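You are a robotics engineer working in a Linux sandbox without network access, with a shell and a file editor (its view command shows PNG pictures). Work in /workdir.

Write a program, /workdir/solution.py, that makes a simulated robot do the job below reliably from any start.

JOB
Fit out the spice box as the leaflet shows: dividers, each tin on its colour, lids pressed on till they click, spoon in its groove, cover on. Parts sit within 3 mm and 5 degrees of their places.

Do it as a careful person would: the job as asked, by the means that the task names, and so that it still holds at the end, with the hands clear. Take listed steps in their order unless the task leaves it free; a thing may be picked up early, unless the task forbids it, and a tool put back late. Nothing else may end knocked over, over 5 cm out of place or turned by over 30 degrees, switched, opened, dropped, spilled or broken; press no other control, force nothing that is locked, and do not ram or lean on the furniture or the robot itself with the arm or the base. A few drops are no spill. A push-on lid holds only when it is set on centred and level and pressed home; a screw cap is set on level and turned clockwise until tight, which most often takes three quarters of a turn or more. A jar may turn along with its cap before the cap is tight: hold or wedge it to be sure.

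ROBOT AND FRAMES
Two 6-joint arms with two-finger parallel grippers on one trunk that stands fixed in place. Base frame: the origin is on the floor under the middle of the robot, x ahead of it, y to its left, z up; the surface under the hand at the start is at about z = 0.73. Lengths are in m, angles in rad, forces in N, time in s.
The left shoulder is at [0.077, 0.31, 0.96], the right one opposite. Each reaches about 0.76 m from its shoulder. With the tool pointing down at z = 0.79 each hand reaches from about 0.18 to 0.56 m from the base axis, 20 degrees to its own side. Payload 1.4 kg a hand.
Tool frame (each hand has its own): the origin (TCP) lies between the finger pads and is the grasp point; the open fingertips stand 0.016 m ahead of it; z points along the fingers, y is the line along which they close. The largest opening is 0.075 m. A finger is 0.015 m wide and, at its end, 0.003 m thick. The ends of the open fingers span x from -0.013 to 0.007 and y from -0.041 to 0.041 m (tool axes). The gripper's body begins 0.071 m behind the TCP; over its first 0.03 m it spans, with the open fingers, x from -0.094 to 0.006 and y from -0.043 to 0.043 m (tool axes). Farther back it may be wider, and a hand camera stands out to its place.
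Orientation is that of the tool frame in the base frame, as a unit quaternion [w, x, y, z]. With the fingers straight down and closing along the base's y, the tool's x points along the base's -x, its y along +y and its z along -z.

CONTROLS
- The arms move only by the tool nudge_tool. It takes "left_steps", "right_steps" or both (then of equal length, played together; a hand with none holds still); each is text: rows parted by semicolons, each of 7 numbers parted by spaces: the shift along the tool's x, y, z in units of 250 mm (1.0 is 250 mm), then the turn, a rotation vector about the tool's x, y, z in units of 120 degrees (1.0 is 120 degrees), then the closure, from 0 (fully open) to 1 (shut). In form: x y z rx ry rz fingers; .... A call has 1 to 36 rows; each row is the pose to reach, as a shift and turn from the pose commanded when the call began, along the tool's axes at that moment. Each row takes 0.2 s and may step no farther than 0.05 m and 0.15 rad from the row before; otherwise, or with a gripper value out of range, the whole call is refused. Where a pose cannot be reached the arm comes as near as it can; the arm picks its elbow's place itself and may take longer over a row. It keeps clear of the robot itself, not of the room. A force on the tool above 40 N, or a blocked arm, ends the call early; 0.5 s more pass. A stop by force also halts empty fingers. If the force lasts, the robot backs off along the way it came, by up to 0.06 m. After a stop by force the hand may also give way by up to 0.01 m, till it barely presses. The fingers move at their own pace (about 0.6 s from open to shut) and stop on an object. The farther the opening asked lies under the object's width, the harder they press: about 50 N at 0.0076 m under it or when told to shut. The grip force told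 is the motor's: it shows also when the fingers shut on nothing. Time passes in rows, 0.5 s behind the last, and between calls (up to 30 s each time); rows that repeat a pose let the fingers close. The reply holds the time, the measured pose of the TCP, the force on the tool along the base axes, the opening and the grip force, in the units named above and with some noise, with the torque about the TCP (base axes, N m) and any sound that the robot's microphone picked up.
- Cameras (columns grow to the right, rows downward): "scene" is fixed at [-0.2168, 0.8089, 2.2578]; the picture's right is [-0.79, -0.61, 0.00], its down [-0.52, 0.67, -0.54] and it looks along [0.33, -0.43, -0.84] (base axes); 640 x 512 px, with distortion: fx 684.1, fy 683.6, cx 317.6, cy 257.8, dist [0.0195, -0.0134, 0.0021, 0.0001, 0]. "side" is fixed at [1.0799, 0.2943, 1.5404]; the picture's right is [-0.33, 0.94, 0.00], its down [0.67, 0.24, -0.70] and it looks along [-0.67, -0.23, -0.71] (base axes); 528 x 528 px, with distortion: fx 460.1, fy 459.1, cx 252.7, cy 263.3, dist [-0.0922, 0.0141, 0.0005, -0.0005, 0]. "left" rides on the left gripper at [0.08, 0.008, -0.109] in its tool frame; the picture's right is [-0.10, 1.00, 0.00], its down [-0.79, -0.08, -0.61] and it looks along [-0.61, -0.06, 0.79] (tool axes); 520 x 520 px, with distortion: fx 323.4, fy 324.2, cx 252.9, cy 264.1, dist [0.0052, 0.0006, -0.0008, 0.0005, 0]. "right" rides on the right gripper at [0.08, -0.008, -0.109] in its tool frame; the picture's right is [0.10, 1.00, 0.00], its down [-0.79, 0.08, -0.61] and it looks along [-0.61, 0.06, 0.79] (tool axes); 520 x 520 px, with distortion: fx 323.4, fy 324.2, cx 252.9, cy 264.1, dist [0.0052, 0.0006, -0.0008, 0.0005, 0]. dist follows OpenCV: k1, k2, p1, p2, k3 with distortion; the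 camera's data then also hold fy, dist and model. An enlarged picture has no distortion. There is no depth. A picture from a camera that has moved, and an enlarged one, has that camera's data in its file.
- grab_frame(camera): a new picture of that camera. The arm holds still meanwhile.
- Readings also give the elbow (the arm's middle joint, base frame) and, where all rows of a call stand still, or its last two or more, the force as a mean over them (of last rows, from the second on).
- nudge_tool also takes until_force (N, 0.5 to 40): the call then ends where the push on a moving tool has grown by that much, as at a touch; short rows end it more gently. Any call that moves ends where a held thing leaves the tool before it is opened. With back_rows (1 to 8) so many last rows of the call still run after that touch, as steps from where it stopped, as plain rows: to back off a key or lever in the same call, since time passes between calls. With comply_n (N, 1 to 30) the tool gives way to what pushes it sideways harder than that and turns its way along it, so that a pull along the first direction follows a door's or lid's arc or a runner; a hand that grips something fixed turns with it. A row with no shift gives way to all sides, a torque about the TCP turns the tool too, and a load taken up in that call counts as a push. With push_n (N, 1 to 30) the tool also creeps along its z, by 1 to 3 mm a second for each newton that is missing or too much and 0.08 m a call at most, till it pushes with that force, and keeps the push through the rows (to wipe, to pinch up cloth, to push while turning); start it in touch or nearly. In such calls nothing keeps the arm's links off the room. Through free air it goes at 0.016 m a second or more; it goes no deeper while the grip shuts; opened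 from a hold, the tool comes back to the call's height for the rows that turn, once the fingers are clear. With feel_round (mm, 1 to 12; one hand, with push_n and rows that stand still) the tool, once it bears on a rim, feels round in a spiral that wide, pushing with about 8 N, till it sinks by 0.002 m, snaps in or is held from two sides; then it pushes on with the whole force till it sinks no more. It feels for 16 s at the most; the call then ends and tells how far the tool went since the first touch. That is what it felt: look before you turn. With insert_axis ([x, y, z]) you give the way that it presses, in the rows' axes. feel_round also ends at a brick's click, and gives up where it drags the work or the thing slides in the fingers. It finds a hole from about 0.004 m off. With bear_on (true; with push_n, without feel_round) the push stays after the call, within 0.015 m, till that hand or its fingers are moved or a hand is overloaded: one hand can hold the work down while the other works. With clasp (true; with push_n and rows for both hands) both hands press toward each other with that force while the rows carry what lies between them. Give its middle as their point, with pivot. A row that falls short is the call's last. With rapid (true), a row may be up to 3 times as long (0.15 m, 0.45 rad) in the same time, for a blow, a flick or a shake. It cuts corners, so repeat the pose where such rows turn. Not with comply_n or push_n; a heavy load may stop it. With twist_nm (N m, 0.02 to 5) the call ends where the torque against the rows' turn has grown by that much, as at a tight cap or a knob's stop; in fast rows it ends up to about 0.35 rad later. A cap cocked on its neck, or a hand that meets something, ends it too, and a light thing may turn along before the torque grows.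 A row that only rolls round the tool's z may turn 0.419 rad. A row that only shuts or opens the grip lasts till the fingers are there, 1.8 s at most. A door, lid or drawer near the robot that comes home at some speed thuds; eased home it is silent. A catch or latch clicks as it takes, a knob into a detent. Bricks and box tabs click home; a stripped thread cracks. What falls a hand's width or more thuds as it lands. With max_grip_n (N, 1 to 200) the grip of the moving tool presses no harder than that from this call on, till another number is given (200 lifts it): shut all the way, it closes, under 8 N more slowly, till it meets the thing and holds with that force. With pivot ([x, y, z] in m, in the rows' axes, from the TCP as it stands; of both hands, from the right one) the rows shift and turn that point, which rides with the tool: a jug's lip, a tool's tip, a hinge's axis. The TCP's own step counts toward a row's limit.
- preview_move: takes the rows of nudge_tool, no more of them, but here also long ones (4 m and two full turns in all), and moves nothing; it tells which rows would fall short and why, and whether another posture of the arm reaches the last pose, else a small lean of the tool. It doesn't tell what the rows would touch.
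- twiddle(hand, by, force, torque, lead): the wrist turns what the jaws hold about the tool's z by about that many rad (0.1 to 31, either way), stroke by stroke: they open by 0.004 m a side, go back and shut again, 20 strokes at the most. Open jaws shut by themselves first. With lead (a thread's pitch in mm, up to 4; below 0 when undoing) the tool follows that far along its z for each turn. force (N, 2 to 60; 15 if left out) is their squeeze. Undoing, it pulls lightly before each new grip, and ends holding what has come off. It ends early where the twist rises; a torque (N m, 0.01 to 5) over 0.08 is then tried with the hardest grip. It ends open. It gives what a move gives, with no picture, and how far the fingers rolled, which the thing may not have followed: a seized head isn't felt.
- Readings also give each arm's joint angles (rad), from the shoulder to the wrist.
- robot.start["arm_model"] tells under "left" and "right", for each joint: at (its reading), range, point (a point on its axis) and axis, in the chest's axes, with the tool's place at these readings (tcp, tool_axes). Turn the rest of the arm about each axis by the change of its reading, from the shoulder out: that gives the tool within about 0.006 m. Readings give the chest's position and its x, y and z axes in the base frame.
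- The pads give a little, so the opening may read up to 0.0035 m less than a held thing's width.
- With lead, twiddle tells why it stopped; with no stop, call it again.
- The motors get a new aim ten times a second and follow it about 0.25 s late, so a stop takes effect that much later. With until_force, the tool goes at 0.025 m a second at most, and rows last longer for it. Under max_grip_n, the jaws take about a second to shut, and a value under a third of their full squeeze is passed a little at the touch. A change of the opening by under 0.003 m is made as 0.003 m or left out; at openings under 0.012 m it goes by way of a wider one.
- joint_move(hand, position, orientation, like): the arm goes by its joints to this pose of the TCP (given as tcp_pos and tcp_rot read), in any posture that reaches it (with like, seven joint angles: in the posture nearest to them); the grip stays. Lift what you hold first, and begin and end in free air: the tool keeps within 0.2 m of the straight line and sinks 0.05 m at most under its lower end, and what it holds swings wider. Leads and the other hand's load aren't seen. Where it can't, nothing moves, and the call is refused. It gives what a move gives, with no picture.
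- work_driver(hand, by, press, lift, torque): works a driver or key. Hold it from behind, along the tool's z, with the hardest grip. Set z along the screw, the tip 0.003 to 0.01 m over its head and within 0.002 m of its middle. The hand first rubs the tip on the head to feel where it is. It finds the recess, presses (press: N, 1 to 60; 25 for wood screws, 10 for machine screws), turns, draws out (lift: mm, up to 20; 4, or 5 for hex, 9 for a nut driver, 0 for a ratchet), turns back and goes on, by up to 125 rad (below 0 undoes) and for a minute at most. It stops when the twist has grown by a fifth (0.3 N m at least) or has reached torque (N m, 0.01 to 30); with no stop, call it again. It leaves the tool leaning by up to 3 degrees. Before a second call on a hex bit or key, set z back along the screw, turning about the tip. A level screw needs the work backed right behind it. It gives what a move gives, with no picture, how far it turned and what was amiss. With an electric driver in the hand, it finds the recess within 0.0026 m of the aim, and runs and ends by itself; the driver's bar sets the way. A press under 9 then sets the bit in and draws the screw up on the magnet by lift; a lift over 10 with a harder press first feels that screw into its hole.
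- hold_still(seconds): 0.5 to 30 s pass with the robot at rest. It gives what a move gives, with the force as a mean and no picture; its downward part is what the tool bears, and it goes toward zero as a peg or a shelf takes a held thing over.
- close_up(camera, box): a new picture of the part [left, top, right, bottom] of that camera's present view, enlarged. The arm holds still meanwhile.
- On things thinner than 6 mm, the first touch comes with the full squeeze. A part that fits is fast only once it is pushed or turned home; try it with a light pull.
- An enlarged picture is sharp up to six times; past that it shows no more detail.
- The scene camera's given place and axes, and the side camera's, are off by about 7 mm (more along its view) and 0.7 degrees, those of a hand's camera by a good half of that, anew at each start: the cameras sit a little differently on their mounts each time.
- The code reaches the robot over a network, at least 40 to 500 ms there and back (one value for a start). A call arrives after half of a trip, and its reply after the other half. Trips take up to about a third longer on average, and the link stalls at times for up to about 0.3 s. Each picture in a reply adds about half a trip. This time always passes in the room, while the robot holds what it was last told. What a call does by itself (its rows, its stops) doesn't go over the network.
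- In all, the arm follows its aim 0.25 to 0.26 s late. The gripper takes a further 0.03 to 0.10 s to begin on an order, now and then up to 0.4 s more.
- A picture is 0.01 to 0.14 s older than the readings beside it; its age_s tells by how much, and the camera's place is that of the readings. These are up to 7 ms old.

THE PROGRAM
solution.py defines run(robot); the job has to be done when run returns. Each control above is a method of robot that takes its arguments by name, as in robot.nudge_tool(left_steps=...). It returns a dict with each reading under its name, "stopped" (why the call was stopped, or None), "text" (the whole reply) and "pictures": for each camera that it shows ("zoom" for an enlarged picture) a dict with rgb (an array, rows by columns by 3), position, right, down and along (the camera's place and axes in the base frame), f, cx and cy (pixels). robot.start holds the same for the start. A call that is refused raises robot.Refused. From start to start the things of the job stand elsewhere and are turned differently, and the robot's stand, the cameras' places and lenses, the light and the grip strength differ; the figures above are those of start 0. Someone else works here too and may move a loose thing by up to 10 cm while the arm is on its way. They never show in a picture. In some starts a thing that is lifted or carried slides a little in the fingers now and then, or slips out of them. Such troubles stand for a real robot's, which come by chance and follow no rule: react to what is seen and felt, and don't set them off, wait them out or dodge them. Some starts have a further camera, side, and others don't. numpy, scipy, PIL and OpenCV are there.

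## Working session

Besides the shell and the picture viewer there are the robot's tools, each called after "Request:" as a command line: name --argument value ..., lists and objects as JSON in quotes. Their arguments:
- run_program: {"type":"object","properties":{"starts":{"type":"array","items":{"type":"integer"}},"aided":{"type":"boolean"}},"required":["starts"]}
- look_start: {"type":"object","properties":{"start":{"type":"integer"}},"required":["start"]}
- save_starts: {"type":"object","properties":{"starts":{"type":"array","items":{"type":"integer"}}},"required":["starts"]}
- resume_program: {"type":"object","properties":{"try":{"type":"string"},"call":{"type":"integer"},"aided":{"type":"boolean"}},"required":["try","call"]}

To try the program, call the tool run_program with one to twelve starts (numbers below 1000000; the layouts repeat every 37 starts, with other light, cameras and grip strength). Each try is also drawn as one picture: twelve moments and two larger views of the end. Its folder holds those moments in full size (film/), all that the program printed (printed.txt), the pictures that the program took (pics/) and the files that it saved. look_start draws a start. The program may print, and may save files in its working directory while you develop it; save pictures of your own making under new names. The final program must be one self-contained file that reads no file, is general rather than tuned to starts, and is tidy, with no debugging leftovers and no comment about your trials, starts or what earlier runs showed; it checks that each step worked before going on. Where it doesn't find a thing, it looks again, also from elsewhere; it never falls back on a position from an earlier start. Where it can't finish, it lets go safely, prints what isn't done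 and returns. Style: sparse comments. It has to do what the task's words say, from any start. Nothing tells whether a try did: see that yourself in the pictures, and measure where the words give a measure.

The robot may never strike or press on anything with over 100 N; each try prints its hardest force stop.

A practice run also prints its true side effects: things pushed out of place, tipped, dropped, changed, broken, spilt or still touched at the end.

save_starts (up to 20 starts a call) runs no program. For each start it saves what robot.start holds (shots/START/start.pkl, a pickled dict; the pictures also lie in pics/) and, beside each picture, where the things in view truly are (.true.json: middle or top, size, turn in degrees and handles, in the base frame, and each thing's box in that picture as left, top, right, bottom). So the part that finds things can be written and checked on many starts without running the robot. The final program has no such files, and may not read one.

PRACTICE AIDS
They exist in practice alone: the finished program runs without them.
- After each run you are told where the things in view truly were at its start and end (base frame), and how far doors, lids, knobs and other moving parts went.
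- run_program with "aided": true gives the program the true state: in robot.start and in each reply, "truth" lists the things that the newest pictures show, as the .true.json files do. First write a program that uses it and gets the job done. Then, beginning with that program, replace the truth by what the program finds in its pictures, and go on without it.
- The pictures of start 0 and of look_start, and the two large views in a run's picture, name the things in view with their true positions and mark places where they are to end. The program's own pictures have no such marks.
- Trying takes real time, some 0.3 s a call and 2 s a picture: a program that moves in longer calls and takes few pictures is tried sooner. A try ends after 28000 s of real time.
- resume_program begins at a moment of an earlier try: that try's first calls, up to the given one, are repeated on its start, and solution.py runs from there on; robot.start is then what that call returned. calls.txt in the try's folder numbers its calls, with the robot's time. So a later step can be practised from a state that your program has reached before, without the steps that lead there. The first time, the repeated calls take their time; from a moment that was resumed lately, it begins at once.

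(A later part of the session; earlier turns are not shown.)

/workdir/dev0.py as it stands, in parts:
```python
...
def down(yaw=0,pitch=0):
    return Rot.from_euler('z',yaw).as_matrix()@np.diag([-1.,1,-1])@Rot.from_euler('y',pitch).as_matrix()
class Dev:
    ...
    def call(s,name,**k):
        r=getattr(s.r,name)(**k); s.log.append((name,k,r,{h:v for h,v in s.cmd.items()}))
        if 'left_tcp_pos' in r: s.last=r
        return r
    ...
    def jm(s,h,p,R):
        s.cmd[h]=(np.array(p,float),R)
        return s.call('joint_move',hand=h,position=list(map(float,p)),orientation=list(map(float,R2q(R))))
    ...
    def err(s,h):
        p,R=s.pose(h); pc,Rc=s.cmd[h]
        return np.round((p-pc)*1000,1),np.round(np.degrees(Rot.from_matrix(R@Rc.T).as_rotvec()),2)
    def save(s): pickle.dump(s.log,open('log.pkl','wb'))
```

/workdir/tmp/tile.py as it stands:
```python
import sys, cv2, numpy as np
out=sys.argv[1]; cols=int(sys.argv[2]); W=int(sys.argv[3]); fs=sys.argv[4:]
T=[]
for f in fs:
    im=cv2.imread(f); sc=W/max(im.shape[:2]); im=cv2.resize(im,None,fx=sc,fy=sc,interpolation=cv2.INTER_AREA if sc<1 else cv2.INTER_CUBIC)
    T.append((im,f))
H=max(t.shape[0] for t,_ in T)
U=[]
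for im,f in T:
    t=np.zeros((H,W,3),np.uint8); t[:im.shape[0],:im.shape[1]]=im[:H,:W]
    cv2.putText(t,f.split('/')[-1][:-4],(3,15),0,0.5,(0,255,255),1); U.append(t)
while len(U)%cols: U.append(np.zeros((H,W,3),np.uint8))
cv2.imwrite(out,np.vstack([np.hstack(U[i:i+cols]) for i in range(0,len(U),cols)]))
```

```bash
cd /workdir; cat > tmp/k.py <<'E'
import pickle, numpy as np
from scipy.spatial.transform import Rotation as Rot
np.set_printoptions(precision=4,suppress=True,linewidth=150)
for s in (0,4,9):
  d=pickle.load(open(f'shots/{s}/start.pkl','rb'))
  for h in ('left','right'):
    m=d['arm_model'][h]; idx=[0,1,3,4,5,6]
    P=np.array(m['point'])[idx]; A=np.array(m['axis'])[idx]; at=np.array(m['at'])[idx]
    q=np.array([0,np.pi/2,0,0,np.pi/2,0])
    R=np.eye(3); t=np.zeros(3); PP=[];AA=[]
    for i in range(6):
        PP.append(R@P[i]+t); AA.append(R@A[i])
        Ri=Rot.from_rotvec(A[i]/np.linalg.norm(A[i])*(q[i]-at[i])).as_matrix()
        t=t+R@(P[i]-Ri@P[i]); R=R@Ri
    print(s,h); print(np.hstack([PP,AA])); print(R@m['tcp']+t, (R@np.array(m['tool_axes']).T).ravel())
E
python3 tmp/k.py; python3 tmp/tile.py tmp/a.jpg 3 640 $(ls runs/007_start4/pics/*zoom.png | head -9)
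```

```text
0 left
[[ 0.06    0.3    -0.0409  0.      0.     -1.    ]
 [ 0.08    0.3     0.      0.      1.      0.    ]
 [ 0.344   0.2999  0.      0.      1.      0.    ]
 [ 0.5891  0.3     0.06    0.      1.      0.    ]
 [ 0.6631  0.3     0.0994  0.     -0.      1.    ]
 [ 0.6984  0.3     0.06   -1.     -0.      0.    ]]
[0.8293 0.3    0.0159] [-0.     -0.      1.      0.0001  1.      0.     -1.      0.0001 -0.    ]
0 right
[[ 0.06   -0.3    -0.0409  0.      0.      1.    ]
 [ 0.08   -0.3     0.      0.0001  1.      0.    ]
 [ 0.344  -0.3    -0.0001  0.0001  1.      0.    ]
 [ 0.5889 -0.3     0.06    0.0001  1.     -0.    ]
 [ 0.6629 -0.3     0.0995  0.     -0.     -1.    ]
 [ 0.6982 -0.3     0.06    1.     -0.0001  0.    ]]
[ 0.8292 -0.3001  0.016 ] [ 0.0001  0.0001  1.     -0.0001  1.     -0.0001 -1.     -0.0001  0.    ]
4 left
[[ 0.06    0.3    -0.0409  0.      0.     -1.    ]
 [ 0.08    0.3     0.      0.      0.9999  0.    ]
 [ 0.344   0.2999 -0.      0.      0.9999 -0.    ]
 [ 0.589   0.3     0.06    0.      0.9999 -0.    ]
 [ 0.663   0.3     0.0995 -0.0001  0.      1.    ]
 [ 0.6983  0.3     0.06   -1.      0.     -0.    ]]
[0.8293 0.3    0.016 ] [ 0.      0.0001  1.     -0.      1.     -0.     -1.     -0.      0.    ]
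4 right
[[ 0.06   -0.3    -0.0409  0.      0.      1.    ]
 [ 0.08   -0.3     0.      0.      1.      0.    ]
 [ 0.3441 -0.3    -0.      0.      1.     -0.    ]
 [ 0.589  -0.3     0.0599  0.      1.     -0.    ]
 [ 0.663  -0.3     0.0994  0.0001 -0.     -1.    ]
 [ 0.6983 -0.3     0.06    1.     -0.0001  0.    ]]
[ 0.8293 -0.3001  0.0159] [ 0.0001  0.0001  1.     -0.0001  1.     -0.0001 -1.     -0.      0.    ]
9 left
[[ 0.06    0.3    -0.0409  0.      0.     -1.    ]
 [ 0.08    0.3    -0.     -0.0001  1.      0.    ]
 [ 0.344   0.3     0.0001 -0.0001  1.     -0.    ]
 [ 0.5891  0.3     0.0601 -0.0001  1.     -0.    ]
 [ 0.6632  0.3     0.0996  0.0001  0.      1.    ]
 [ 0.6984  0.3     0.06   -1.      0.      0.0001]]
[0.8294 0.3001 0.016 ] [-0.0002  0.      1.      0.0001  1.     -0.     -1.      0.0001 -0.0001]
9 right
[[ 0.06   -0.3    -0.0409  0.      0.      1.    ]
 [ 0.08   -0.3     0.      0.      1.      0.    ]
 [ 0.344  -0.3    -0.      0.      1.      0.    ]
 [ 0.589  -0.3     0.06    0.      1.      0.    ]
 [ 0.6629 -0.3     0.0995 -0.      0.     -1.    ]
 [ 0.6983 -0.3     0.0599  1.      0.     -0.    ]]
[ 0.8292 -0.3     0.0159] [-0.  0.  1.  0.  1.  0. -1. -0. -0.]
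```

View /workdir/tmp/a.jpg

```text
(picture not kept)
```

```bash
mkdir -p /workdir/src; cd /workdir; cat > src/core.py <<'E'
import cv2
import numpy as np
from scipy.spatial.transform import Rotation

UP = np.array([0.0, 0.0, 1.0])


def unit(v):
    v = np.asarray(v, float)
    return v / (np.linalg.norm(v, axis=-1, keepdims=True) + 1e-12)


def wrap(a, period=2 * np.pi):
    return (a + period / 2) % period - period / 2


def rot(w):
    return cv2.Rodrigues(np.asarray(w, float).reshape(3, 1))[0]


def rotvec(R):
    return Rotation.from_matrix(R).as_rotvec()


def frame(p=(0, 0, 0), R=None):
    T = np.eye(4)
    T[:3, 3] = p
    if R is not None:
        T[:3, :3] = R
    return T


def flat(x, y, z=0.0, yaw=0.0):
    return frame((x, y, z), rot(UP * yaw))


def inv(T):
    return frame(-T[:3, :3].T @ T[:3, 3], T[:3, :3].T)


def apply(T, P):
    return np.asarray(P, float) @ T[:3, :3].T + T[:3, 3]


def twist(d):
    return frame(d[:3], rot(d[3:]))


def untwist(T):
    return np.r_[T[:3, 3], rotvec(T[:3, :3])]


def yaw_of(T):
    return float(np.arctan2(T[1, 0], T[0, 0]))


def tilt_of(T):
    return float(np.arccos(np.clip(abs(T[2, 2]), 0, 1)))


def orthonormal(R):
    U, _, Vt = np.linalg.svd(R)
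    return U @ Vt


def from_quat(q):
    return Rotation.from_quat([q[1], q[2], q[3], q[0]]).as_matrix()


def to_quat(R):
    x, y, z, w = Rotation.from_matrix(R).as_quat()
    return [float(w), float(x), float(y), float(z)]


class View:
    """A picture with its lens and the camera's pose T in the base frame."""

    def __init__(self, pic):
        self.rgb = np.asarray(pic["rgb"])
        self.img = self.rgb.astype(np.float32)
        self.h, self.w = self.rgb.shape[:2]
        self.f = np.array([pic["f"], pic.get("fy", pic["f"])], float)
        self.c = np.array([pic["cx"], pic["cy"]], float)
        self.dist = np.array(pic.get("dist", np.zeros(5)), float)
        axes = np.column_stack([pic["right"], pic["down"], pic["along"]])
        self.told = frame(pic["position"], orthonormal(axes))
        self.T = self.told

    def pixels(self, Pc):
        """Pixels of points given in the camera's frame."""
        xy = Pc[..., :2] / np.maximum(Pc[..., 2:], 1e-4)
        if self.dist.any():
            k1, k2, p1, p2, k3 = self.dist
            x, y = xy[..., 0], xy[..., 1]
            r2 = np.minimum(x * x + y * y, 2.0)
            s = 1 + r2 * (k1 + r2 * (k2 + r2 * k3))
            xy = np.stack([x * s + 2 * p1 * x * y + p2 * (r2 + 2 * x * x),
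                           y * s + p1 * (r2 + 2 * y * y) + 2 * p2 * x * y], -1)
        return xy * self.f + self.c

    def project(self, P):
        return self.pixels(apply(inv(self.T), P))

    def bearings(self, uv):
        uv = np.asarray(uv, float)
        xy = (uv - self.c) / self.f
        for _ in range(6 if self.dist.any() else 0):
            xy = xy + (uv - self.pixels(np.concatenate([xy, np.ones_like(xy[..., :1])], -1))) / self.f
        return np.concatenate([xy, np.ones_like(xy[..., :1])], -1)

    def on_plane(self, uv, z):
        d = self.bearings(uv) @ self.T[:3, :3].T
        return self.T[:3, 3] + d * (z - self.T[2, 3]) / np.minimum(d[..., 2:], -1e-3)

    def inside(self, uv, margin=2):
        return ((uv[..., 0] >= margin) & (uv[..., 0] <= self.w - 1 - margin)
                & (uv[..., 1] >= margin) & (uv[..., 1] <= self.h - 1 - margin))

    def sample(self, uv, img=None):
        img = self.img if img is None else img
        uv = np.asarray(uv, np.float32)
        n = uv.size // 2
        grid = np.zeros((max(1, -(-n // 1024)) * 1024, 2), np.float32)
        grid[:n] = uv.reshape(-1, 2)
        out = cv2.remap(img, grid.reshape(-1, 1024, 2), None, cv2.INTER_LINEAR, borderMode=cv2.BORDER_REPLICATE)
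        return out.reshape((-1,) + img.shape[2:])[:n].reshape(uv.shape[:-1] + img.shape[2:])
E
cat > dv.py <<'E'
import sys; sys.path.insert(0,'/workdir/src')
from core import *
import json, glob, pickle
np.set_printoptions(precision=4,suppress=True,linewidth=170)
def loadpic(f):
    p=json.load(open(f[:-4]+'.json')); p['rgb']=cv2.imread(f)[:,:,::-1].copy(); return p
def show(ims,out='tmp/a.jpg',cols=3,W=600):
    U=[]
    H=max(int(im.shape[0]*W/im.shape[1]) for im in ims)
    for im in ims:
        sc=W/im.shape[1]; im=cv2.resize(np.clip(im,0,255).astype(np.uint8),(W,int(im.shape[0]*sc)),interpolation=cv2.INTER_AREA if sc<1 else cv2.INTER_CUBIC)
        if im.ndim==2: im=np.dstack([im]*3)
        t=np.zeros((H,W,3),np.uint8); t[:im.shape[0]]=im; U.append(t)
    while len(U)%cols: U.append(np.zeros((H,W,3),np.uint8))
    cv2.imwrite('/workdir/'+out,np.vstack([np.hstack(U[i:i+cols]) for i in range(0,len(U),cols)])[:,:,::-1],[cv2.IMWRITE_JPEG_QUALITY,92])
def dots(im,uv,col=(0,255,0),s=1,r=1):
    for u in np.asarray(uv).reshape(-1,2):
        if np.all(np.abs(u)<5000): cv2.circle(im,(int((u[0]+.5)*s*8-4),int((u[1]+.5)*s*8-4)),int(r*8),col,-1,cv2.LINE_AA,3)
E
cat > tmp/ba.py <<'E'
import sys; sys.path.insert(0,'/workdir')
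from dv import *
from scipy.optimize import least_squares
import scipy.sparse as sp
B=flat(0.484,0.146,0.73,np.radians(-81))
cols={'red':(1,1),'yellow':(0,1),'green':(-1,1),'blue':(1,0),'black':(0,0),'purple':(-1,0)}
def blobs(v):
    hsv=cv2.cvtColor(cv2.GaussianBlur(v.rgb,(0,0),1),cv2.COLOR_RGB2HSV_FULL).astype(float); H=hsv[...,0]*360/256;S=hsv[...,1]/255;V=hsv[...,2]
    M={'red':((H<8)|(H>355))&(S>.6)&(V>110),'yellow':(H>44)&(H<60)&(S>.62),'green':(H>100)&(H<160)&(S>.35),'blue':(H>200)&(H<230)&(S>.55),'purple':(H>250)&(H<290)&(S>.35),'black':(S<.35)&(V<90)}
    out={}
    for k,m in M.items():
        n,l,st,c=cv2.connectedComponentsWithStats(cv2.morphologyEx(m.astype(np.uint8),cv2.MORPH_OPEN,np.ones((5,5))))
        i,j=cols[k]; e=v.project(apply(B,[i*.06,-0.013+j*.06,0.006]))
        c=[(np.linalg.norm(c[a]-e),c[a]) for a in range(1,n) if 500<st[a,4]<20000]
        if c and min(x[0] for x in c)<v.f[0]*.16: out[k]=min(c,key=lambda x:x[0])[1]
    return out
def edges(v,Tc,g,L):
    dx,dy,r=g; a=np.linspace(0,2*np.pi,72,endpoint=False); O=[]
    for k,(i,j) in cols.items():
        c=np.array([i*dx,(j-.5)*dy,0]); d=np.c_[np.cos(a),np.sin(a),0*a]
        uv=v.pixels(apply(Tc,c+r*d)); t=unit(v.pixels(apply(Tc,c+r*d+1e-4*np.cross(UP,d)))-uv); n=np.c_[-t[:,1],t[:,0]]
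        n*=np.sign(np.sum(n*(uv-uv.mean(0)),1))[:,None]
        s=np.arange(-L,L+.01,.5); pr=v.sample(uv[:,None]+n[:,None]*s[None,:,None])
        gr=np.linalg.norm(pr[:,2:]-pr[:,:-2],axis=2); b=np.clip(gr.argmax(1),1,gr.shape[1]-2); ii=np.arange(len(a))
        # centroid of the peak
        w=np.maximum(gr-0.4*gr[ii,b][:,None],0)*(np.abs(np.arange(gr.shape[1])[None]-b[:,None])<6); off=(w*s[1:-1]).sum(1)/(w.sum(1)+1e-9)
        out=v.sample(uv+n*(off[:,None]+2.5)); inn=v.sample(uv+n*(off[:,None]-2.5)); med=np.median(inn,0)
        ok=v.inside(uv,L+2)&(out[:,0]>90)&(out[:,1]>.8*out[:,0])&(out[:,2]>.5*out[:,0])&(out[:,2]<.8*out[:,0])&(np.linalg.norm(unit(inn)-unit(med),axis=1)<.1)&(gr[ii,b]>10)
        O.append(np.c_[np.full(len(a),i),np.full(len(a),j-.5),d[:,:2],uv+n*off[:,None],n][ok])
    return np.vstack(O)
def res(v,Tc,g,O):
    P=np.c_[O[:,0]*g[0]+g[2]*O[:,2],O[:,1]*g[1]+g[2]*O[:,3],0*O[:,0]]
    return np.sum((v.pixels(apply(Tc,P))-O[:,4:6])*O[:,6:8],1)
if __name__=='__main__':
    V=[];g=np.array([.06,.06,.023])
    for f in sorted(glob.glob('runs/007_start4/pics/*.png'))[4:]:
        v=View(loadpic(f)); v.name=f[-12:-4]; b=blobs(v); b.pop('black',None)
        if len(b)<4: print(f,'few',list(b)); continue
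        P=np.array([[cols[k][0]*.06,(cols[k][1]-.5)*.06,0] for k in b]); U=np.array(list(b.values()))
        T0=inv(v.T)@B@flat(0,0.017,0.006)
        x=least_squares(lambda x:np.r_[(v.pixels(apply(T0@twist(x),P))-U).ravel(),x[3:]*30],np.zeros(6),loss='soft_l1').x; Tc=T0@twist(x)
        for L in (12,8,5,4):
            O=edges(v,Tc,g,L); r=least_squares(lambda x:res(v,Tc@twist(x),g,O),np.zeros(6),loss='cauchy',f_scale=L/8); Tc=Tc@twist(r.x)
        v.Tc=Tc; v.O=O; V.append(v)
    for it in range(2):
        for v in V: v.O=edges(v,v.Tc,g,4)
        def F(x): return np.concatenate([res(v,v.Tc@twist(x[3+6*i:9+6*i]),(.06,x[0],x[1] if 'zoom' in v.name else x[2]),v.O) for i,v in enumerate(V)])
        S=sp.hstack([np.ones((sum(len(v.O) for v in V),3)),sp.block_diag([np.ones((len(v.O),6)) for v in V])])
        r=least_squares(F,np.r_[g[1],g[2],g[2],np.zeros(6*len(V))],jac_sparsity=S,loss='cauchy',f_scale=.3,x_scale='jac'); g=np.r_[.06,r.x[:2]]
        for i,v in enumerate(V): v.Tc=v.Tc@twist(r.x[3+6*i:9+6*i])
        print(r.x[:3]*1000,np.median(np.abs(r.fun)))
    for v in V:
        W=v.told@v.Tc; print(v.name,len(v.O),'%.2f'%np.median(np.abs(res(v,v.Tc,g,v.O))),untwist(inv(B)@W)*[1e3,1e3,1e3,57.3,57.3,57.3])
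    pickle.dump(V,open('tmp/ba.pkl','wb'))
E
python3 tmp/ba.py
```

```text
[60.0274 22.7583 22.7294] 0.05242620977495184
[60.0302 22.7587 22.7294] 0.05333130465314838
006_left 345 0.08 [-3.3563 14.6092  2.8348 -0.9194  1.7365 -0.2465]
007_zoom 359 0.05 [-3.4177 14.7169  2.9163 -0.8861  1.7212 -0.2271]
010_left 330 0.07 [-0.5174 15.6479  7.0375 -0.3652  1.9321 -0.8443]
011_zoom 327 0.05 [-0.6604 15.6225  7.1221 -0.3836  1.9815 -0.8239]
015_left 365 0.07 [-6.2269 15.5914  4.9624 -0.8337  2.0285 -0.4978]
016_zoom 345 0.05 [-6.2264 15.7052  5.056  -0.8282  2.0063 -0.4845]
019_left 386 0.06 [-12.3134  17.448    9.7468  -0.6274   2.4959  -0.9688]
021_zoom 398 0.05 [-12.2337  17.5567   9.8478  -0.7039   2.469   -0.9701]
025_left 333 0.07 [-1.277  18.5971  3.2688 -0.2641  1.9984 -0.3223]
026_zoom 359 0.04 [-1.4541 18.5257  3.3257 -0.2957  2.0262 -0.3123]
035_left 349 0.06 [-10.0907  19.8974   8.0891  -0.3463   2.3855  -0.5148]
036_zoom 351 0.05 [-9.9963 19.9955  8.1707 -0.3476  2.2973 -0.5172]
042_left 311 0.06 [-8.4433 19.3377 10.8113 -0.1642  2.3254 -0.7239]
043_zoom 314 0.05 [-8.4043 19.4384 11.0005 -0.2791  2.2902 -0.7271]
047_left 349 0.06 [-2.9248 18.4955  8.2461 -0.1431  1.7984 -0.6351]
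048_zoom 354 0.05 [-3.0615 18.2755  8.3489 -0.1671  1.8196 -0.6316]
051_left 302 0.07 [-0.4588 17.7528  4.9255 -0.3049  1.8682 -0.1664]
052_zoom 321 0.05 [-0.5682 17.7313  4.9685 -0.284   1.9024 -0.1432]
059_left 329 0.07 [-2.4525 12.8491  7.7781 -0.9879  1.8144 -0.8453]
060_zoom 317 0.05 [-2.5725 12.9086  7.8579 -0.9549  1.848  -0.8397]
064_left 333 0.06 [-7.5296 19.0846  7.2815 -0.4298  2.3431 -0.7635]
065_zoom 331 0.05 [-7.4522 19.1645  7.3848 -0.4461  2.2886 -0.7677]
069_left 319 0.06 [-1.2849 18.046   5.859  -0.2112  2.0337 -0.341 ]
070_zoom 340 0.04 [-1.4064 17.9715  5.9595 -0.219   2.0629 -0.3225]
073_left 386 0.06 [-1.8807 15.7943  5.7274 -0.5811  2.0263 -0.8332]
077_left 278 0.08 [-2.6102 15.9402  5.473  -0.4105  1.9108 -0.5411]
083_left 352 0.06 [-2.8248 19.2424  4.1025 -0.113   2.0959 -0.4593]
087_left 326 0.07 [-0.0026 12.5737  4.7561 -0.9719  1.7452 -0.6474]
090_left 349 0.07 [-3.9116 15.4509  6.1064 -0.6541  1.8795 -0.3419]
094_left 353 0.06 [-1.2962 15.0447  3.4387 -0.6576  1.8581 -0.6751]
100_left 327 0.07 [-3.8986 14.176   4.1674 -0.603   1.8694 -0.6057]
104_left 322 0.07 [-8.1661 20.3826  7.2224 -0.2619  2.2798 -0.1583]
107_left 315 0.06 [-4.5429 13.8023  6.5292 -0.9417  1.9629 -0.7211]
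111_left 362 0.07 [-0.1151 11.9871  4.1153 -1.0227  1.8074 -0.6763]
114_left 338 0.07 [-3.396  18.7626  7.5483 -0.2765  2.1835 -0.9189]
118_left 346 0.08 [-5.919  14.5583  3.7644 -0.974   1.9425 -0.4781]
121_left 348 0.06 [-10.995   17.9505   9.6922  -0.6212   2.5856  -1.1007]
125_left 321 0.06 [-0.0911 17.2259  5.345  -0.3523  1.9025 -0.2817]
129_left 348 0.06 [-8.933  20.8632  6.6142 -0.2642  2.4208 -0.2936]
132_left 274 0.06 [-6.6173 17.8639  7.2668 -0.7749  2.2219 -0.6575]
138_left 284 0.06 [ 3.005  17.5695  3.7143 -0.3157  2.0527 -0.4254]
141_left 285 0.06 [-6.8574 17.3235  7.6442 -0.7535  2.4089 -1.0889]
```

```bash
cd /workdir; cat > tmp/xs.py <<'E'
import sys; sys.path.insert(0,'/workdir')
from dv import *
def section(V,axis,along,u,z,power=1.0):
    # edge energy of lines parallel to `axis`, over a grid (u,z)
    U,Z=np.meshgrid(u,z); acc=np.zeros(U.shape); cnt=np.zeros(U.shape)+1e-6
    for v in V:
        if not hasattr(v,'gx'):
            g=np.log(cv2.GaussianBlur(v.img,(0,0),.6)+15); v.gx=cv2.Sobel(g,cv2.CV_32F,1,0,ksize=1); v.gy=cv2.Sobel(g,cv2.CV_32F,0,1,ksize=1)
        G=0;n=0
        for a in along:
            P=np.stack([U*0+a,U,Z] if axis==0 else [U,U*0+a,Z],-1); e=np.eye(3)[axis]
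            uv=v.pixels(apply(v.Tc,P)); t=unit(v.pixels(apply(v.Tc,P+1e-4*e))-uv); ok=v.inside(uv)
            G=G+(v.sample(uv,v.gx)*-t[...,1:]+v.sample(uv,v.gy)*t[...,:1])*ok[...,None]; n=n+ok
        E=np.linalg.norm(G,axis=-1)/np.maximum(n,1); E=np.minimum(E,.12)
        w=(n>len(along)/2); acc+=E**power*w; cnt+=w
    return acc/np.maximum(cnt,3)
def draw(E,u,z,s=1):
    im=np.clip((E-np.percentile(E,20))/(E.max()-np.percentile(E,20)),0,1)[::-1]*255
    im=cv2.applyColorMap(cv2.resize(im.astype(np.uint8),None,fx=s,fy=s,interpolation=cv2.INTER_CUBIC),cv2.COLORMAP_INFERNO)[:,:,::-1].copy()
    du=u[1]-u[0]
    for m in range(int(np.ceil(u[0]*200)),int(u[-1]*200)+1):
        x=int((m/200-u[0])/du*s+s/2); cv2.line(im,(x,0),(x,8),(0,255,0)); cv2.putText(im,str(m*5),(x-12,20),0,.4,(0,255,0))
    for m in range(int(np.ceil(z[0]*200)),int(z[-1]*200)+1):
        y=int((z[-1]-m/200)/du*s+s/2); cv2.line(im,(0,y),(8,y),(0,255,0)); cv2.putText(im,str(m*5),(10,y+4),0,.4,(0,255,0))
    return im
def peaks(E,u,z,n=25):
    from scipy.ndimage import maximum_filter
    i,j=np.nonzero((E==maximum_filter(E,7))); o=np.argsort(-E[i,j])[:n]
    return ' '.join('(%.1f,%.1f|%.0f)'%(u[j[k]]*1e3,z[i[k]]*1e3,E[i[k],j[k]]*1e3) for k in sorted(o,key=lambda k:j[k]))
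if __name__=='__main__':
    V=pickle.load(open('tmp/ba.pkl','rb')); z=np.arange(-.010,.038,.0002); ims=[]
    for ax,al,u in ((1,np.r_[np.linspace(-.05,-.01,8),np.linspace(.01,.05,8)],np.arange(.075,.115,.0002)),(1,np.r_[np.linspace(-.05,-.01,8),np.linspace(.01,.05,8)],np.arange(-.115,-.075,.0002)),
        (0,np.r_[np.linspace(-.08,-.04,6),np.linspace(-.02,.02,6),np.linspace(.04,.08,6)],np.arange(.045,.085,.0002)),(0,np.r_[np.linspace(-.055,-.035,4),np.linspace(-.02,.02,6),np.linspace(.035,.055,4)],np.arange(-.085,-.045,.0002)),
        (0,np.linspace(-.055,.055,14),np.arange(-.115,-.075,.0002)),(1,np.linspace(-.088,-.07,10),np.arange(.045,.085,.0002))):
        E=section(V,ax,al,u,z); ims.append(draw(E,u,z,3)); print(ax,peaks(E,u,z,9))
    show(ims,W=600)
E
python3 tmp/xs.py
```

```text
1 (92.8,29.0|120) (92.8,28.8|120) (93.0,28.4|120) (93.0,28.8|120) (93.0,28.6|120) (93.2,28.0|120) (93.2,28.4|120) (93.4,27.8|120) (93.6,27.4|120)
1 (-85.8,-1.6|120) (-85.8,-1.4|120) (-85.8,-1.2|120) (-85.8,-0.8|120) (-85.6,-1.6|120) (-85.6,-1.4|120) (-85.6,-2.0|120) (-85.6,-1.8|120) (-85.6,-2.6|120)
0 (55.2,4.0|120) (67.8,22.6|120) (68.0,20.8|120) (68.2,22.4|120) (68.2,20.6|120) (68.4,22.2|120) (68.4,20.4|120) (68.6,22.0|120) (70.0,20.0|120)
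0 (-64.4,28.2|120) (-64.2,28.2|120) (-64.2,28.0|120) (-64.0,26.0|120) (-63.8,26.0|120) (-63.8,25.8|120) (-63.8,28.0|120) (-63.8,28.2|120) (-63.6,28.0|120)
0 (-94.0,26.4|120) (-93.8,26.2|120) (-93.8,26.0|120) (-93.8,25.4|120) (-93.8,26.4|120) (-93.8,26.6|120) (-93.8,25.8|120) (-93.6,26.2|120) (-93.6,26.6|120)
1 (61.2,28.0|120) (61.2,27.8|120) (61.2,28.2|120) (61.4,28.8|120) (61.4,28.4|120) (61.4,28.6|120) (61.4,28.2|120) (61.6,28.6|120) (61.6,28.8|120)
```

View /workdir/tmp/a.jpg

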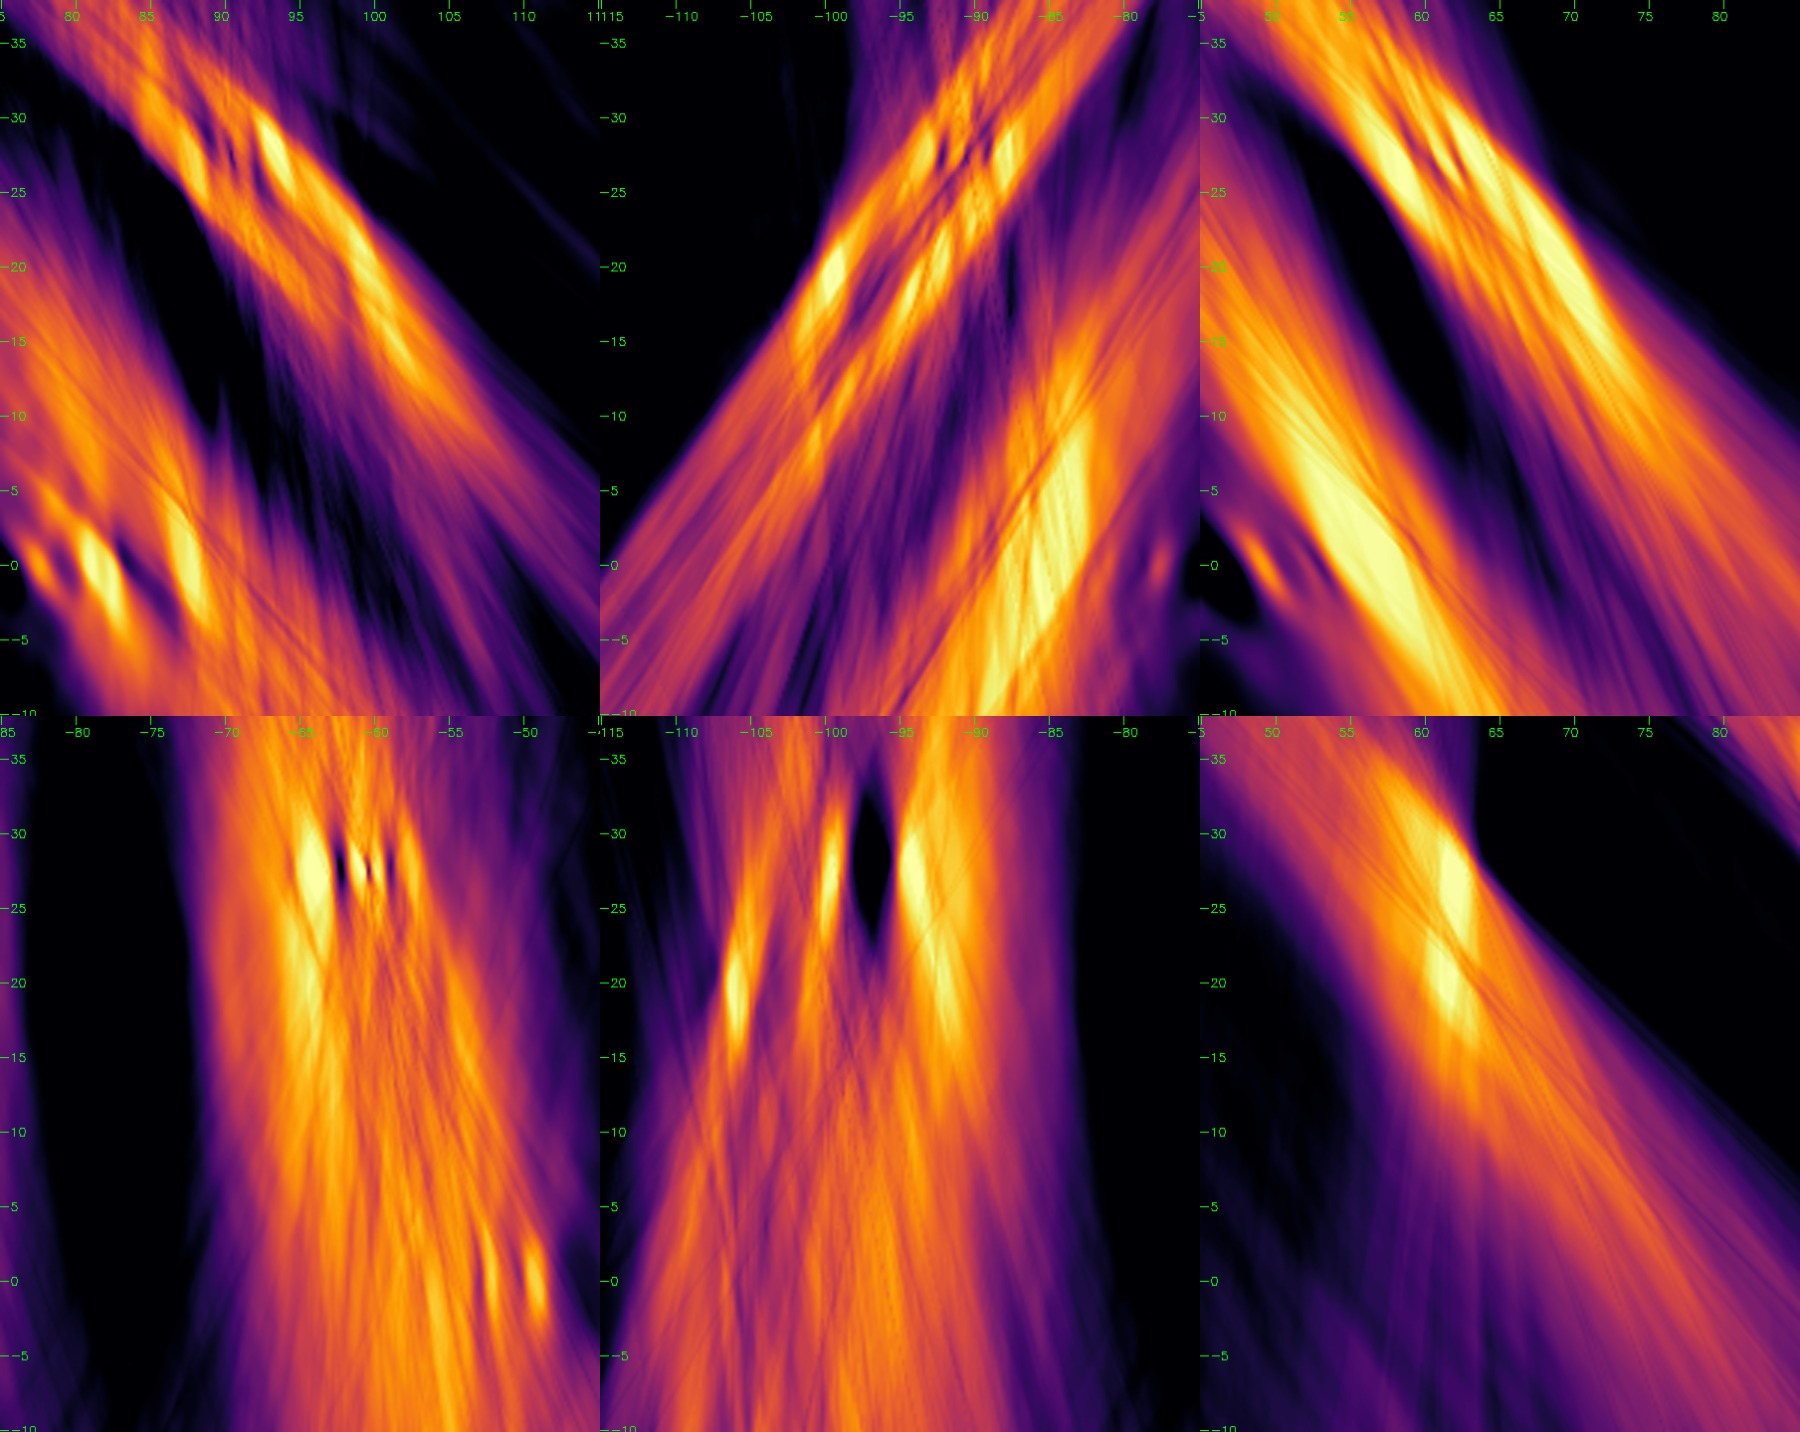

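```bash
cd /workdir; cat > tmp/kin0.py <<'E'
import sys; sys.path.insert(0,'/workdir')
from dv import *
from scipy.optimize import least_squares
class Kin:
    def __init__(s,d,h):
        m=d['arm_model'][h]; idx=[0,1,3,4,5,6]
        s.P=np.array(m['point'])[idx]+[0,0,.96]; s.A=unit(np.array(m['axis'])[idx]); s.at=np.array(m['at'])[idx]; s.rng=np.array(m['range'])[idx]
        s.M=frame(np.array(m['tcp'])+[0,0,.96],orthonormal(np.array(m['tool_axes']).T))
        s.mount=inv(s.M)@View(d['pictures'][h]).told
    def chain(s,q):
        T=np.eye(4); out=[]
        for i in range(6):
            R=rot(s.A[i]*(q[i]-s.at[i])); T=T@frame(s.P[i]-R@s.P[i],R); out.append(T)
        return out
    def fk(s,q): return s.chain(q)[-1]@s.M
    def ik(s,T,q):
        return least_squares(lambda q:untwist(inv(T)@s.fk(q))*[1,1,1,.2,.2,.2],q).x
    def torque(s,q):
        C=s.chain(q); P=np.array([apply(C[i],s.P[i]) for i in range(6)]); A=np.array([C[i][:3,:3]@s.A[i] for i in range(6)])
        T=C[-1]@s.M
        com=[P[0],(P[1]+P[2])/2,(P[2]+P[3])/2,(P[3]+P[4])/2,P[5],apply(T,[-.03,0,-.11])]; m=[0,1.4,.98,.46,.35,.7]
        return np.array([sum(A[i]@np.cross(com[j]-P[i],[0,0,-9.81*m[j]]) for j in range(i,6)) for i in range(6)])
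if __name__=='__main__':
    d=pickle.load(open('shots/4/start.pkl','rb')); K=Kin(d,'left'); print(K.mount)
    V=[v for v in pickle.load(open('tmp/ba.pkl','rb')) if 'left' in v.name]
    Q=np.array([K.ik(v.told@inv(K.mount),np.array([.3,1,.8,1.2,1.57,0])) for v in V]); TAU=np.array([K.torque(q) for q in Q])
    print(np.c_[Q,TAU][:12].round(2))
    S=np.sign(np.diff(np.vstack([K.at,Q]),axis=0))
    def model(x,i,use):
        dq=x[:6]+(x[15:21]*TAU[i] if 'c' in use else 0)+(x[21:27]*S[i] if 'b' in use else 0)+(x[33:39]*np.tanh(TAU[i]/.05) if 'g' in use else 0)+(x[39:45]*(Q[i]-Q.mean(0)) if 's' in use else 0)
        return (twist(x[27:33]) if 'B' in use else np.eye(4))@K.fk(Q[i]+dq)@K.mount@twist(x[6:12])
    for use in ('','c','cb','cg','cB','cs','cbg','cbgBs'):
        def F(x):
            W=flat(.484+x[12],.146+x[13],.74,np.radians(-81)+x[14])@flat(0,.01825)
            return np.r_[np.concatenate([untwist(inv(model(x,i,use)@v.Tc)@W)*[1e3,1e3,1e3,200,200,200] for i,v in enumerate(V)]),x[:6]*3,x[6:9]*100,x[9:12]*30,x[12:15]*[1e3,1e3,100],x[15:21]*10,x[21:27]*3,x[27:33]*30,x[33:]*3]
        r=least_squares(F,np.zeros(45)); e=r.fun[:6*len(V)].reshape(-1,6)/[1,1,1,200/57.3,200/57.3,200/57.3]; x=r.x
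        print(use,'rms',e.std(0).round(2),'\n dq',(x[:6]*57.3).round(2),'he',(x[6:12]*[1e3,1e3,1e3,57.3,57.3,57.3]).round(2),'box',(x[12:15]*[1e3,1e3,57.3]).round(2),'\n c',(x[15:21]*57.3).round(2),'b',(x[21:27]*57.3).round(2),'g',(x[33:39]*57.3).round(2),'B',(x[27:33]*[1e3,1e3,1e3,57.3,57.3,57.3]).round(2),'s',(x[39:]*57.3).round(2))
E
python3 tmp/kin0.py
```

```text
[[-0.0967 -0.787  -0.6094  0.0802]
 [ 0.9953 -0.0771 -0.0584  0.0074]
 [-0.001  -0.6122  0.7907 -0.11  ]
 [ 0.      0.      0.      1.    ]]
[[ 0.2   0.52  1.59  0.7   1.38 -0.09  0.    9.28  5.19  0.46  0.08 -0.01]
 [ 0.33  0.81  1.07  1.21  1.58  1.09  0.   11.06  5.06  0.12  0.08 -0.  ]
 [ 0.31  0.59  1.5   0.8   1.49 -0.61  0.    9.73  5.14  0.38 -0.01  0.01]
 [ 0.44  0.9   0.72  1.53  1.64 -0.87  0.   11.35  4.87  0.02 -0.11  0.  ]
 [ 0.3   0.17  1.94  0.77  1.56  1.56  0.    6.62  5.19  0.46  0.1  -0.03]
 [ 0.52  0.44  1.53  0.91  1.7  -1.02  0.    8.85  5.29  0.4  -0.14  0.03]
 [ 0.53  0.78  1.13  1.09  1.72 -0.78  0.   10.96  5.16  0.24 -0.14  0.02]
 [ 0.37  0.72  1.06  1.32  1.62  1.35  0.   10.51  5.08  0.13  0.07 -0.  ]
 [ 0.3   0.51  1.76  0.55  1.62  1.08  0.    8.97  4.94  0.5   0.06 -0.02]
 [ 0.26  1.05  0.71  1.48  1.54  0.55  0.   11.98  4.81 -0.14  0.06  0.  ]
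 [ 0.47  0.51  1.6   0.85  1.55 -1.21  0.    9.06  5.03  0.3  -0.08  0.01]
 [ 0.31  0.62  1.55  0.8   1.68  1.19  0.    9.73  4.93  0.3   0.03 -0.01]]
 rms [0.73 0.65 0.61 0.13 0.09 0.13] 
 dq [-0.67 -0.47  0.92 -1.84 -1.81  0.05] he [ 0.39  4.37 -0.54 -0.05  0.3   0.2 ] box [ 4.25 -1.5  -0.11] 
 c [0. 0. 0. 0. 0. 0.] b [0. 0. 0. 0. 0. 0.] g [0. 0. 0. 0. 0. 0.] B [0. 0. 0. 0. 0. 0.] s [0. 0. 0. 0. 0. 0.]
c rms [0.72 0.61 0.47 0.11 0.12 0.12] 
 dq [-0.72 -2.57  1.32 -1.56 -1.87 -0.05] he [0.33 1.36 3.21 0.11 0.3  0.21] box [ 2.4  -0.8  -0.18] 
 c [0.   0.11 0.01 0.79 2.13 2.5 ] b [0. 0. 0. 0. 0. 0.] g [0. 0. 0. 0. 0. 0.] B [0. 0. 0. 0. 0. 0.] s [0. 0. 0. 0. 0. 0.]
cb rms [0.71 0.6  0.43 0.1  0.11 0.11] 
 dq [-0.72 -2.68  1.19 -1.61 -1.86 -0.06] he [0.33 1.47 3.14 0.09 0.3  0.21] box [ 2.44 -0.8  -0.2 ] 
 c [0.   0.12 0.03 0.92 1.93 1.9 ] b [-0.01 -0.05 -0.05 -0.   -0.04 -0.02] g [0. 0. 0. 0. 0. 0.] B [0. 0. 0. 0. 0. 0.] s [0. 0. 0. 0. 0. 0.]
cg rms [0.71 0.61 0.47 0.11 0.12 0.11] 
 dq [-0.72 -1.28  0.7  -1.57 -1.87 -0.07] he [0.31 1.35 3.23 0.1  0.3  0.21] box [ 2.4  -0.79 -0.2 ] 
 c [-0.    0.11 -0.01  0.72  2.7  -0.34] b [ 0. -0. -0.  0.  0. -0.] g [ 0.   -1.28  0.7   0.04 -0.07  0.2 ] B [-0.  0.  0.  0. -0.  0.] s [0. 0. 0. 0. 0. 0.]
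cB rms [0.71 0.44 0.36 0.07 0.06 0.12] 
 dq [-0.78 -0.14 -0.14 -1.13 -2.05  0.22] he [0.46 3.34 0.59 0.04 0.33 0.22] box [-0.01 -0.    0.01] 
 c [0.   0.05 0.01 0.75 1.54 3.08] b [-0. -0. -0. -0.  0. -0.] g [0. 0. 0. 0. 0. 0.] B [ 7.51  2.18 -3.57 -0.01 -0.83 -0.11] s [0. 0. 0. 0. 0. 0.]
cs rms [0.75 0.46 0.47 0.11 0.11 0.12] 
 dq [-0.71 -3.86  3.12 -1.75 -1.82  0.01] he [ 0.37  1.04  3.6  -0.01  0.3   0.21] box [ 1.8  -0.6  -0.12] 
 c [ 0.    0.22 -0.3   1.49  0.55  1.6 ] b [-0. -0. -0. -0. -0. -0.] g [ 0. -0. -0. -0.  0. -0.] B [-0. -0. -0.  0. -0.  0.] s [ 0.33 -0.92 -0.26  0.18 -0.84 -0.07]
cbg rms [0.71 0.59 0.44 0.1  0.11 0.11] 
 dq [-0.72 -1.36  0.59 -1.6  -1.85 -0.08] he [0.32 1.42 3.21 0.08 0.3  0.21] box [ 2.41 -0.79 -0.21] 
 c [-0.    0.12  0.04  0.92  2.42 -0.36] b [-0.01 -0.05 -0.05 -0.   -0.04 -0.02] g [ 0.   -1.36  0.59  0.   -0.06  0.17] B [-0. -0. -0.  0.  0. -0.] s [0. 0. 0. 0. 0. 0.]
cbgBs rms [0.7  0.39 0.27 0.05 0.05 0.09] 
 dq [-0.74 -0.44 -0.31 -1.06 -2.09  0.18] he [ 0.48  4.91 -0.73  0.01  0.32  0.21] box [-0.   -0.    0.01] 
 c [ 0.    0.14  0.02  0.54  1.13 -0.17] b [-0.03 -0.05 -0.04 -0.03 -0.02 -0.01] g [-0.   -0.44 -0.31  0.03 -0.02 -0.04] B [ 2.78  4.24 -5.09  0.11 -0.6  -0.02] s [-0.47 -0.63  0.02  0.01 -0.24 -0.03]
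```

```bash
cd /workdir; cat > solution.py <<'E'
import sys; sys.path.insert(0,'/workdir')
from dev0 import *
def run(robot):
    D=Dev(robot)
    try: go(D,robot)
    finally: D.save()
def go(D,robot):
    h='left'; mount=np.array([0.08,0.008,-0.109]); along=np.array([-.61,-.06,.79])
    def look(h,P,yaw,tilt,dist,zs,roll=0,at=(260,150)):
        R=down(yaw,-tilt)@Rot.from_euler('x',roll).as_matrix()
        ray=R@np.array([-0.3,0,0.954]); p=np.array(P)-ray*dist-R@np.array([0.08,0,-0.109])
        D.go(h,p,R); D.call('hold_still',seconds=1.5); print(p.round(3),D.err(h))
        D.call('grab_frame',camera=h)
        for z in zs:
            D.call('close_up',camera=h,box=[at[0]-z,at[1]-z,at[0]+z,at[1]+z])
    D.jm('right',[0.3,-0.35,0.97],down(0))
    D.jm(h,[0.42,0.146,0.9],down(0))
    def series(n=10):
        out=[]
        for i in range(n):
            out.append('%.1f %s %s'%(D.last['t'],*D.err(h))); D.call('hold_still',seconds=0.5)
        print('\n'.join(out)); print()
    series()
    D.go(h,[0.48,0.146,0.85]); series()
    D.go(h,[0.48,0.2,0.85],down(0.5)); series()
    D.go(h,[0.482,0.2,0.85],down(0.5)); series()
    B=Rot.from_euler('z',-81,degrees=True).as_matrix(); C=np.array([.484,.146,.73])
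    bp=lambda x,y,z:C+B@np.array([x,y+.01825,z])
    look(h,bp(.09,0,.038),-1.41,0,.19,[45,130])
    look(h,bp(.03,.06,.038),0.15,0,.19,[45,130])
    look(h,bp(.03,-.06,.038),0.15,-0.3,.19,[45,130])
    look(h,bp(0,-.08,.038),-1.3,0,.2,[130])
    look(h,bp(0,-.08,.038),1.3,0,.2,[130])
    D.go(h,[0.42,0.3,0.9],down(0))
    for yaw,tilt in ((0,0.1),(1.4,0),(-1.4,0),(0.7,0),(-.7,0)):
        look(h,[.4,.404,.76],yaw,tilt,.22,[140])
    look(h,[.434,.4,.75],0,0.35,.2,[50],at=(120,150)); look(h,[.366,.408,.75],0,0.35,.2,[50,120],at=(260,150))
    D.go(h,[0.42,0.3,0.9],down(0))
    for yaw in (0,-1,1): look(h,[.302,.193,.733],yaw,0,.22,[100])
    D.go(h,[0.5,0.4,0.93],down(0))
    for yaw,t,d in ((0,.2,.3),(1,0,.3),(-1,0,.3),(0,.3,.22)): look(h,[.61,.471,.79],yaw,t,d,[140])
    D.go(h,[0.42,0.146,0.92],down(0))
    for yaw,t in ((0,0),(-1.3,0.),(-.6,0.4)):
        look(h,[.504,-.015,.745],yaw,t,.2,[60]); look(h,[.415,-.057,.765],yaw,t,.2,[60])
    look(h,bp(0,0,.01),0,0,.26,[])
    for g in (0,.35,.5,.8,1):
        D.go(h,D.cmd[h][0],g=g,hold=4); print(g,D.last['left_opening'],D.last['left_grip_force']); D.call('grab_frame',camera=h); D.call('close_up',camera=h,box=[130,150,390,410])
E
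```

```text
(no output)
```

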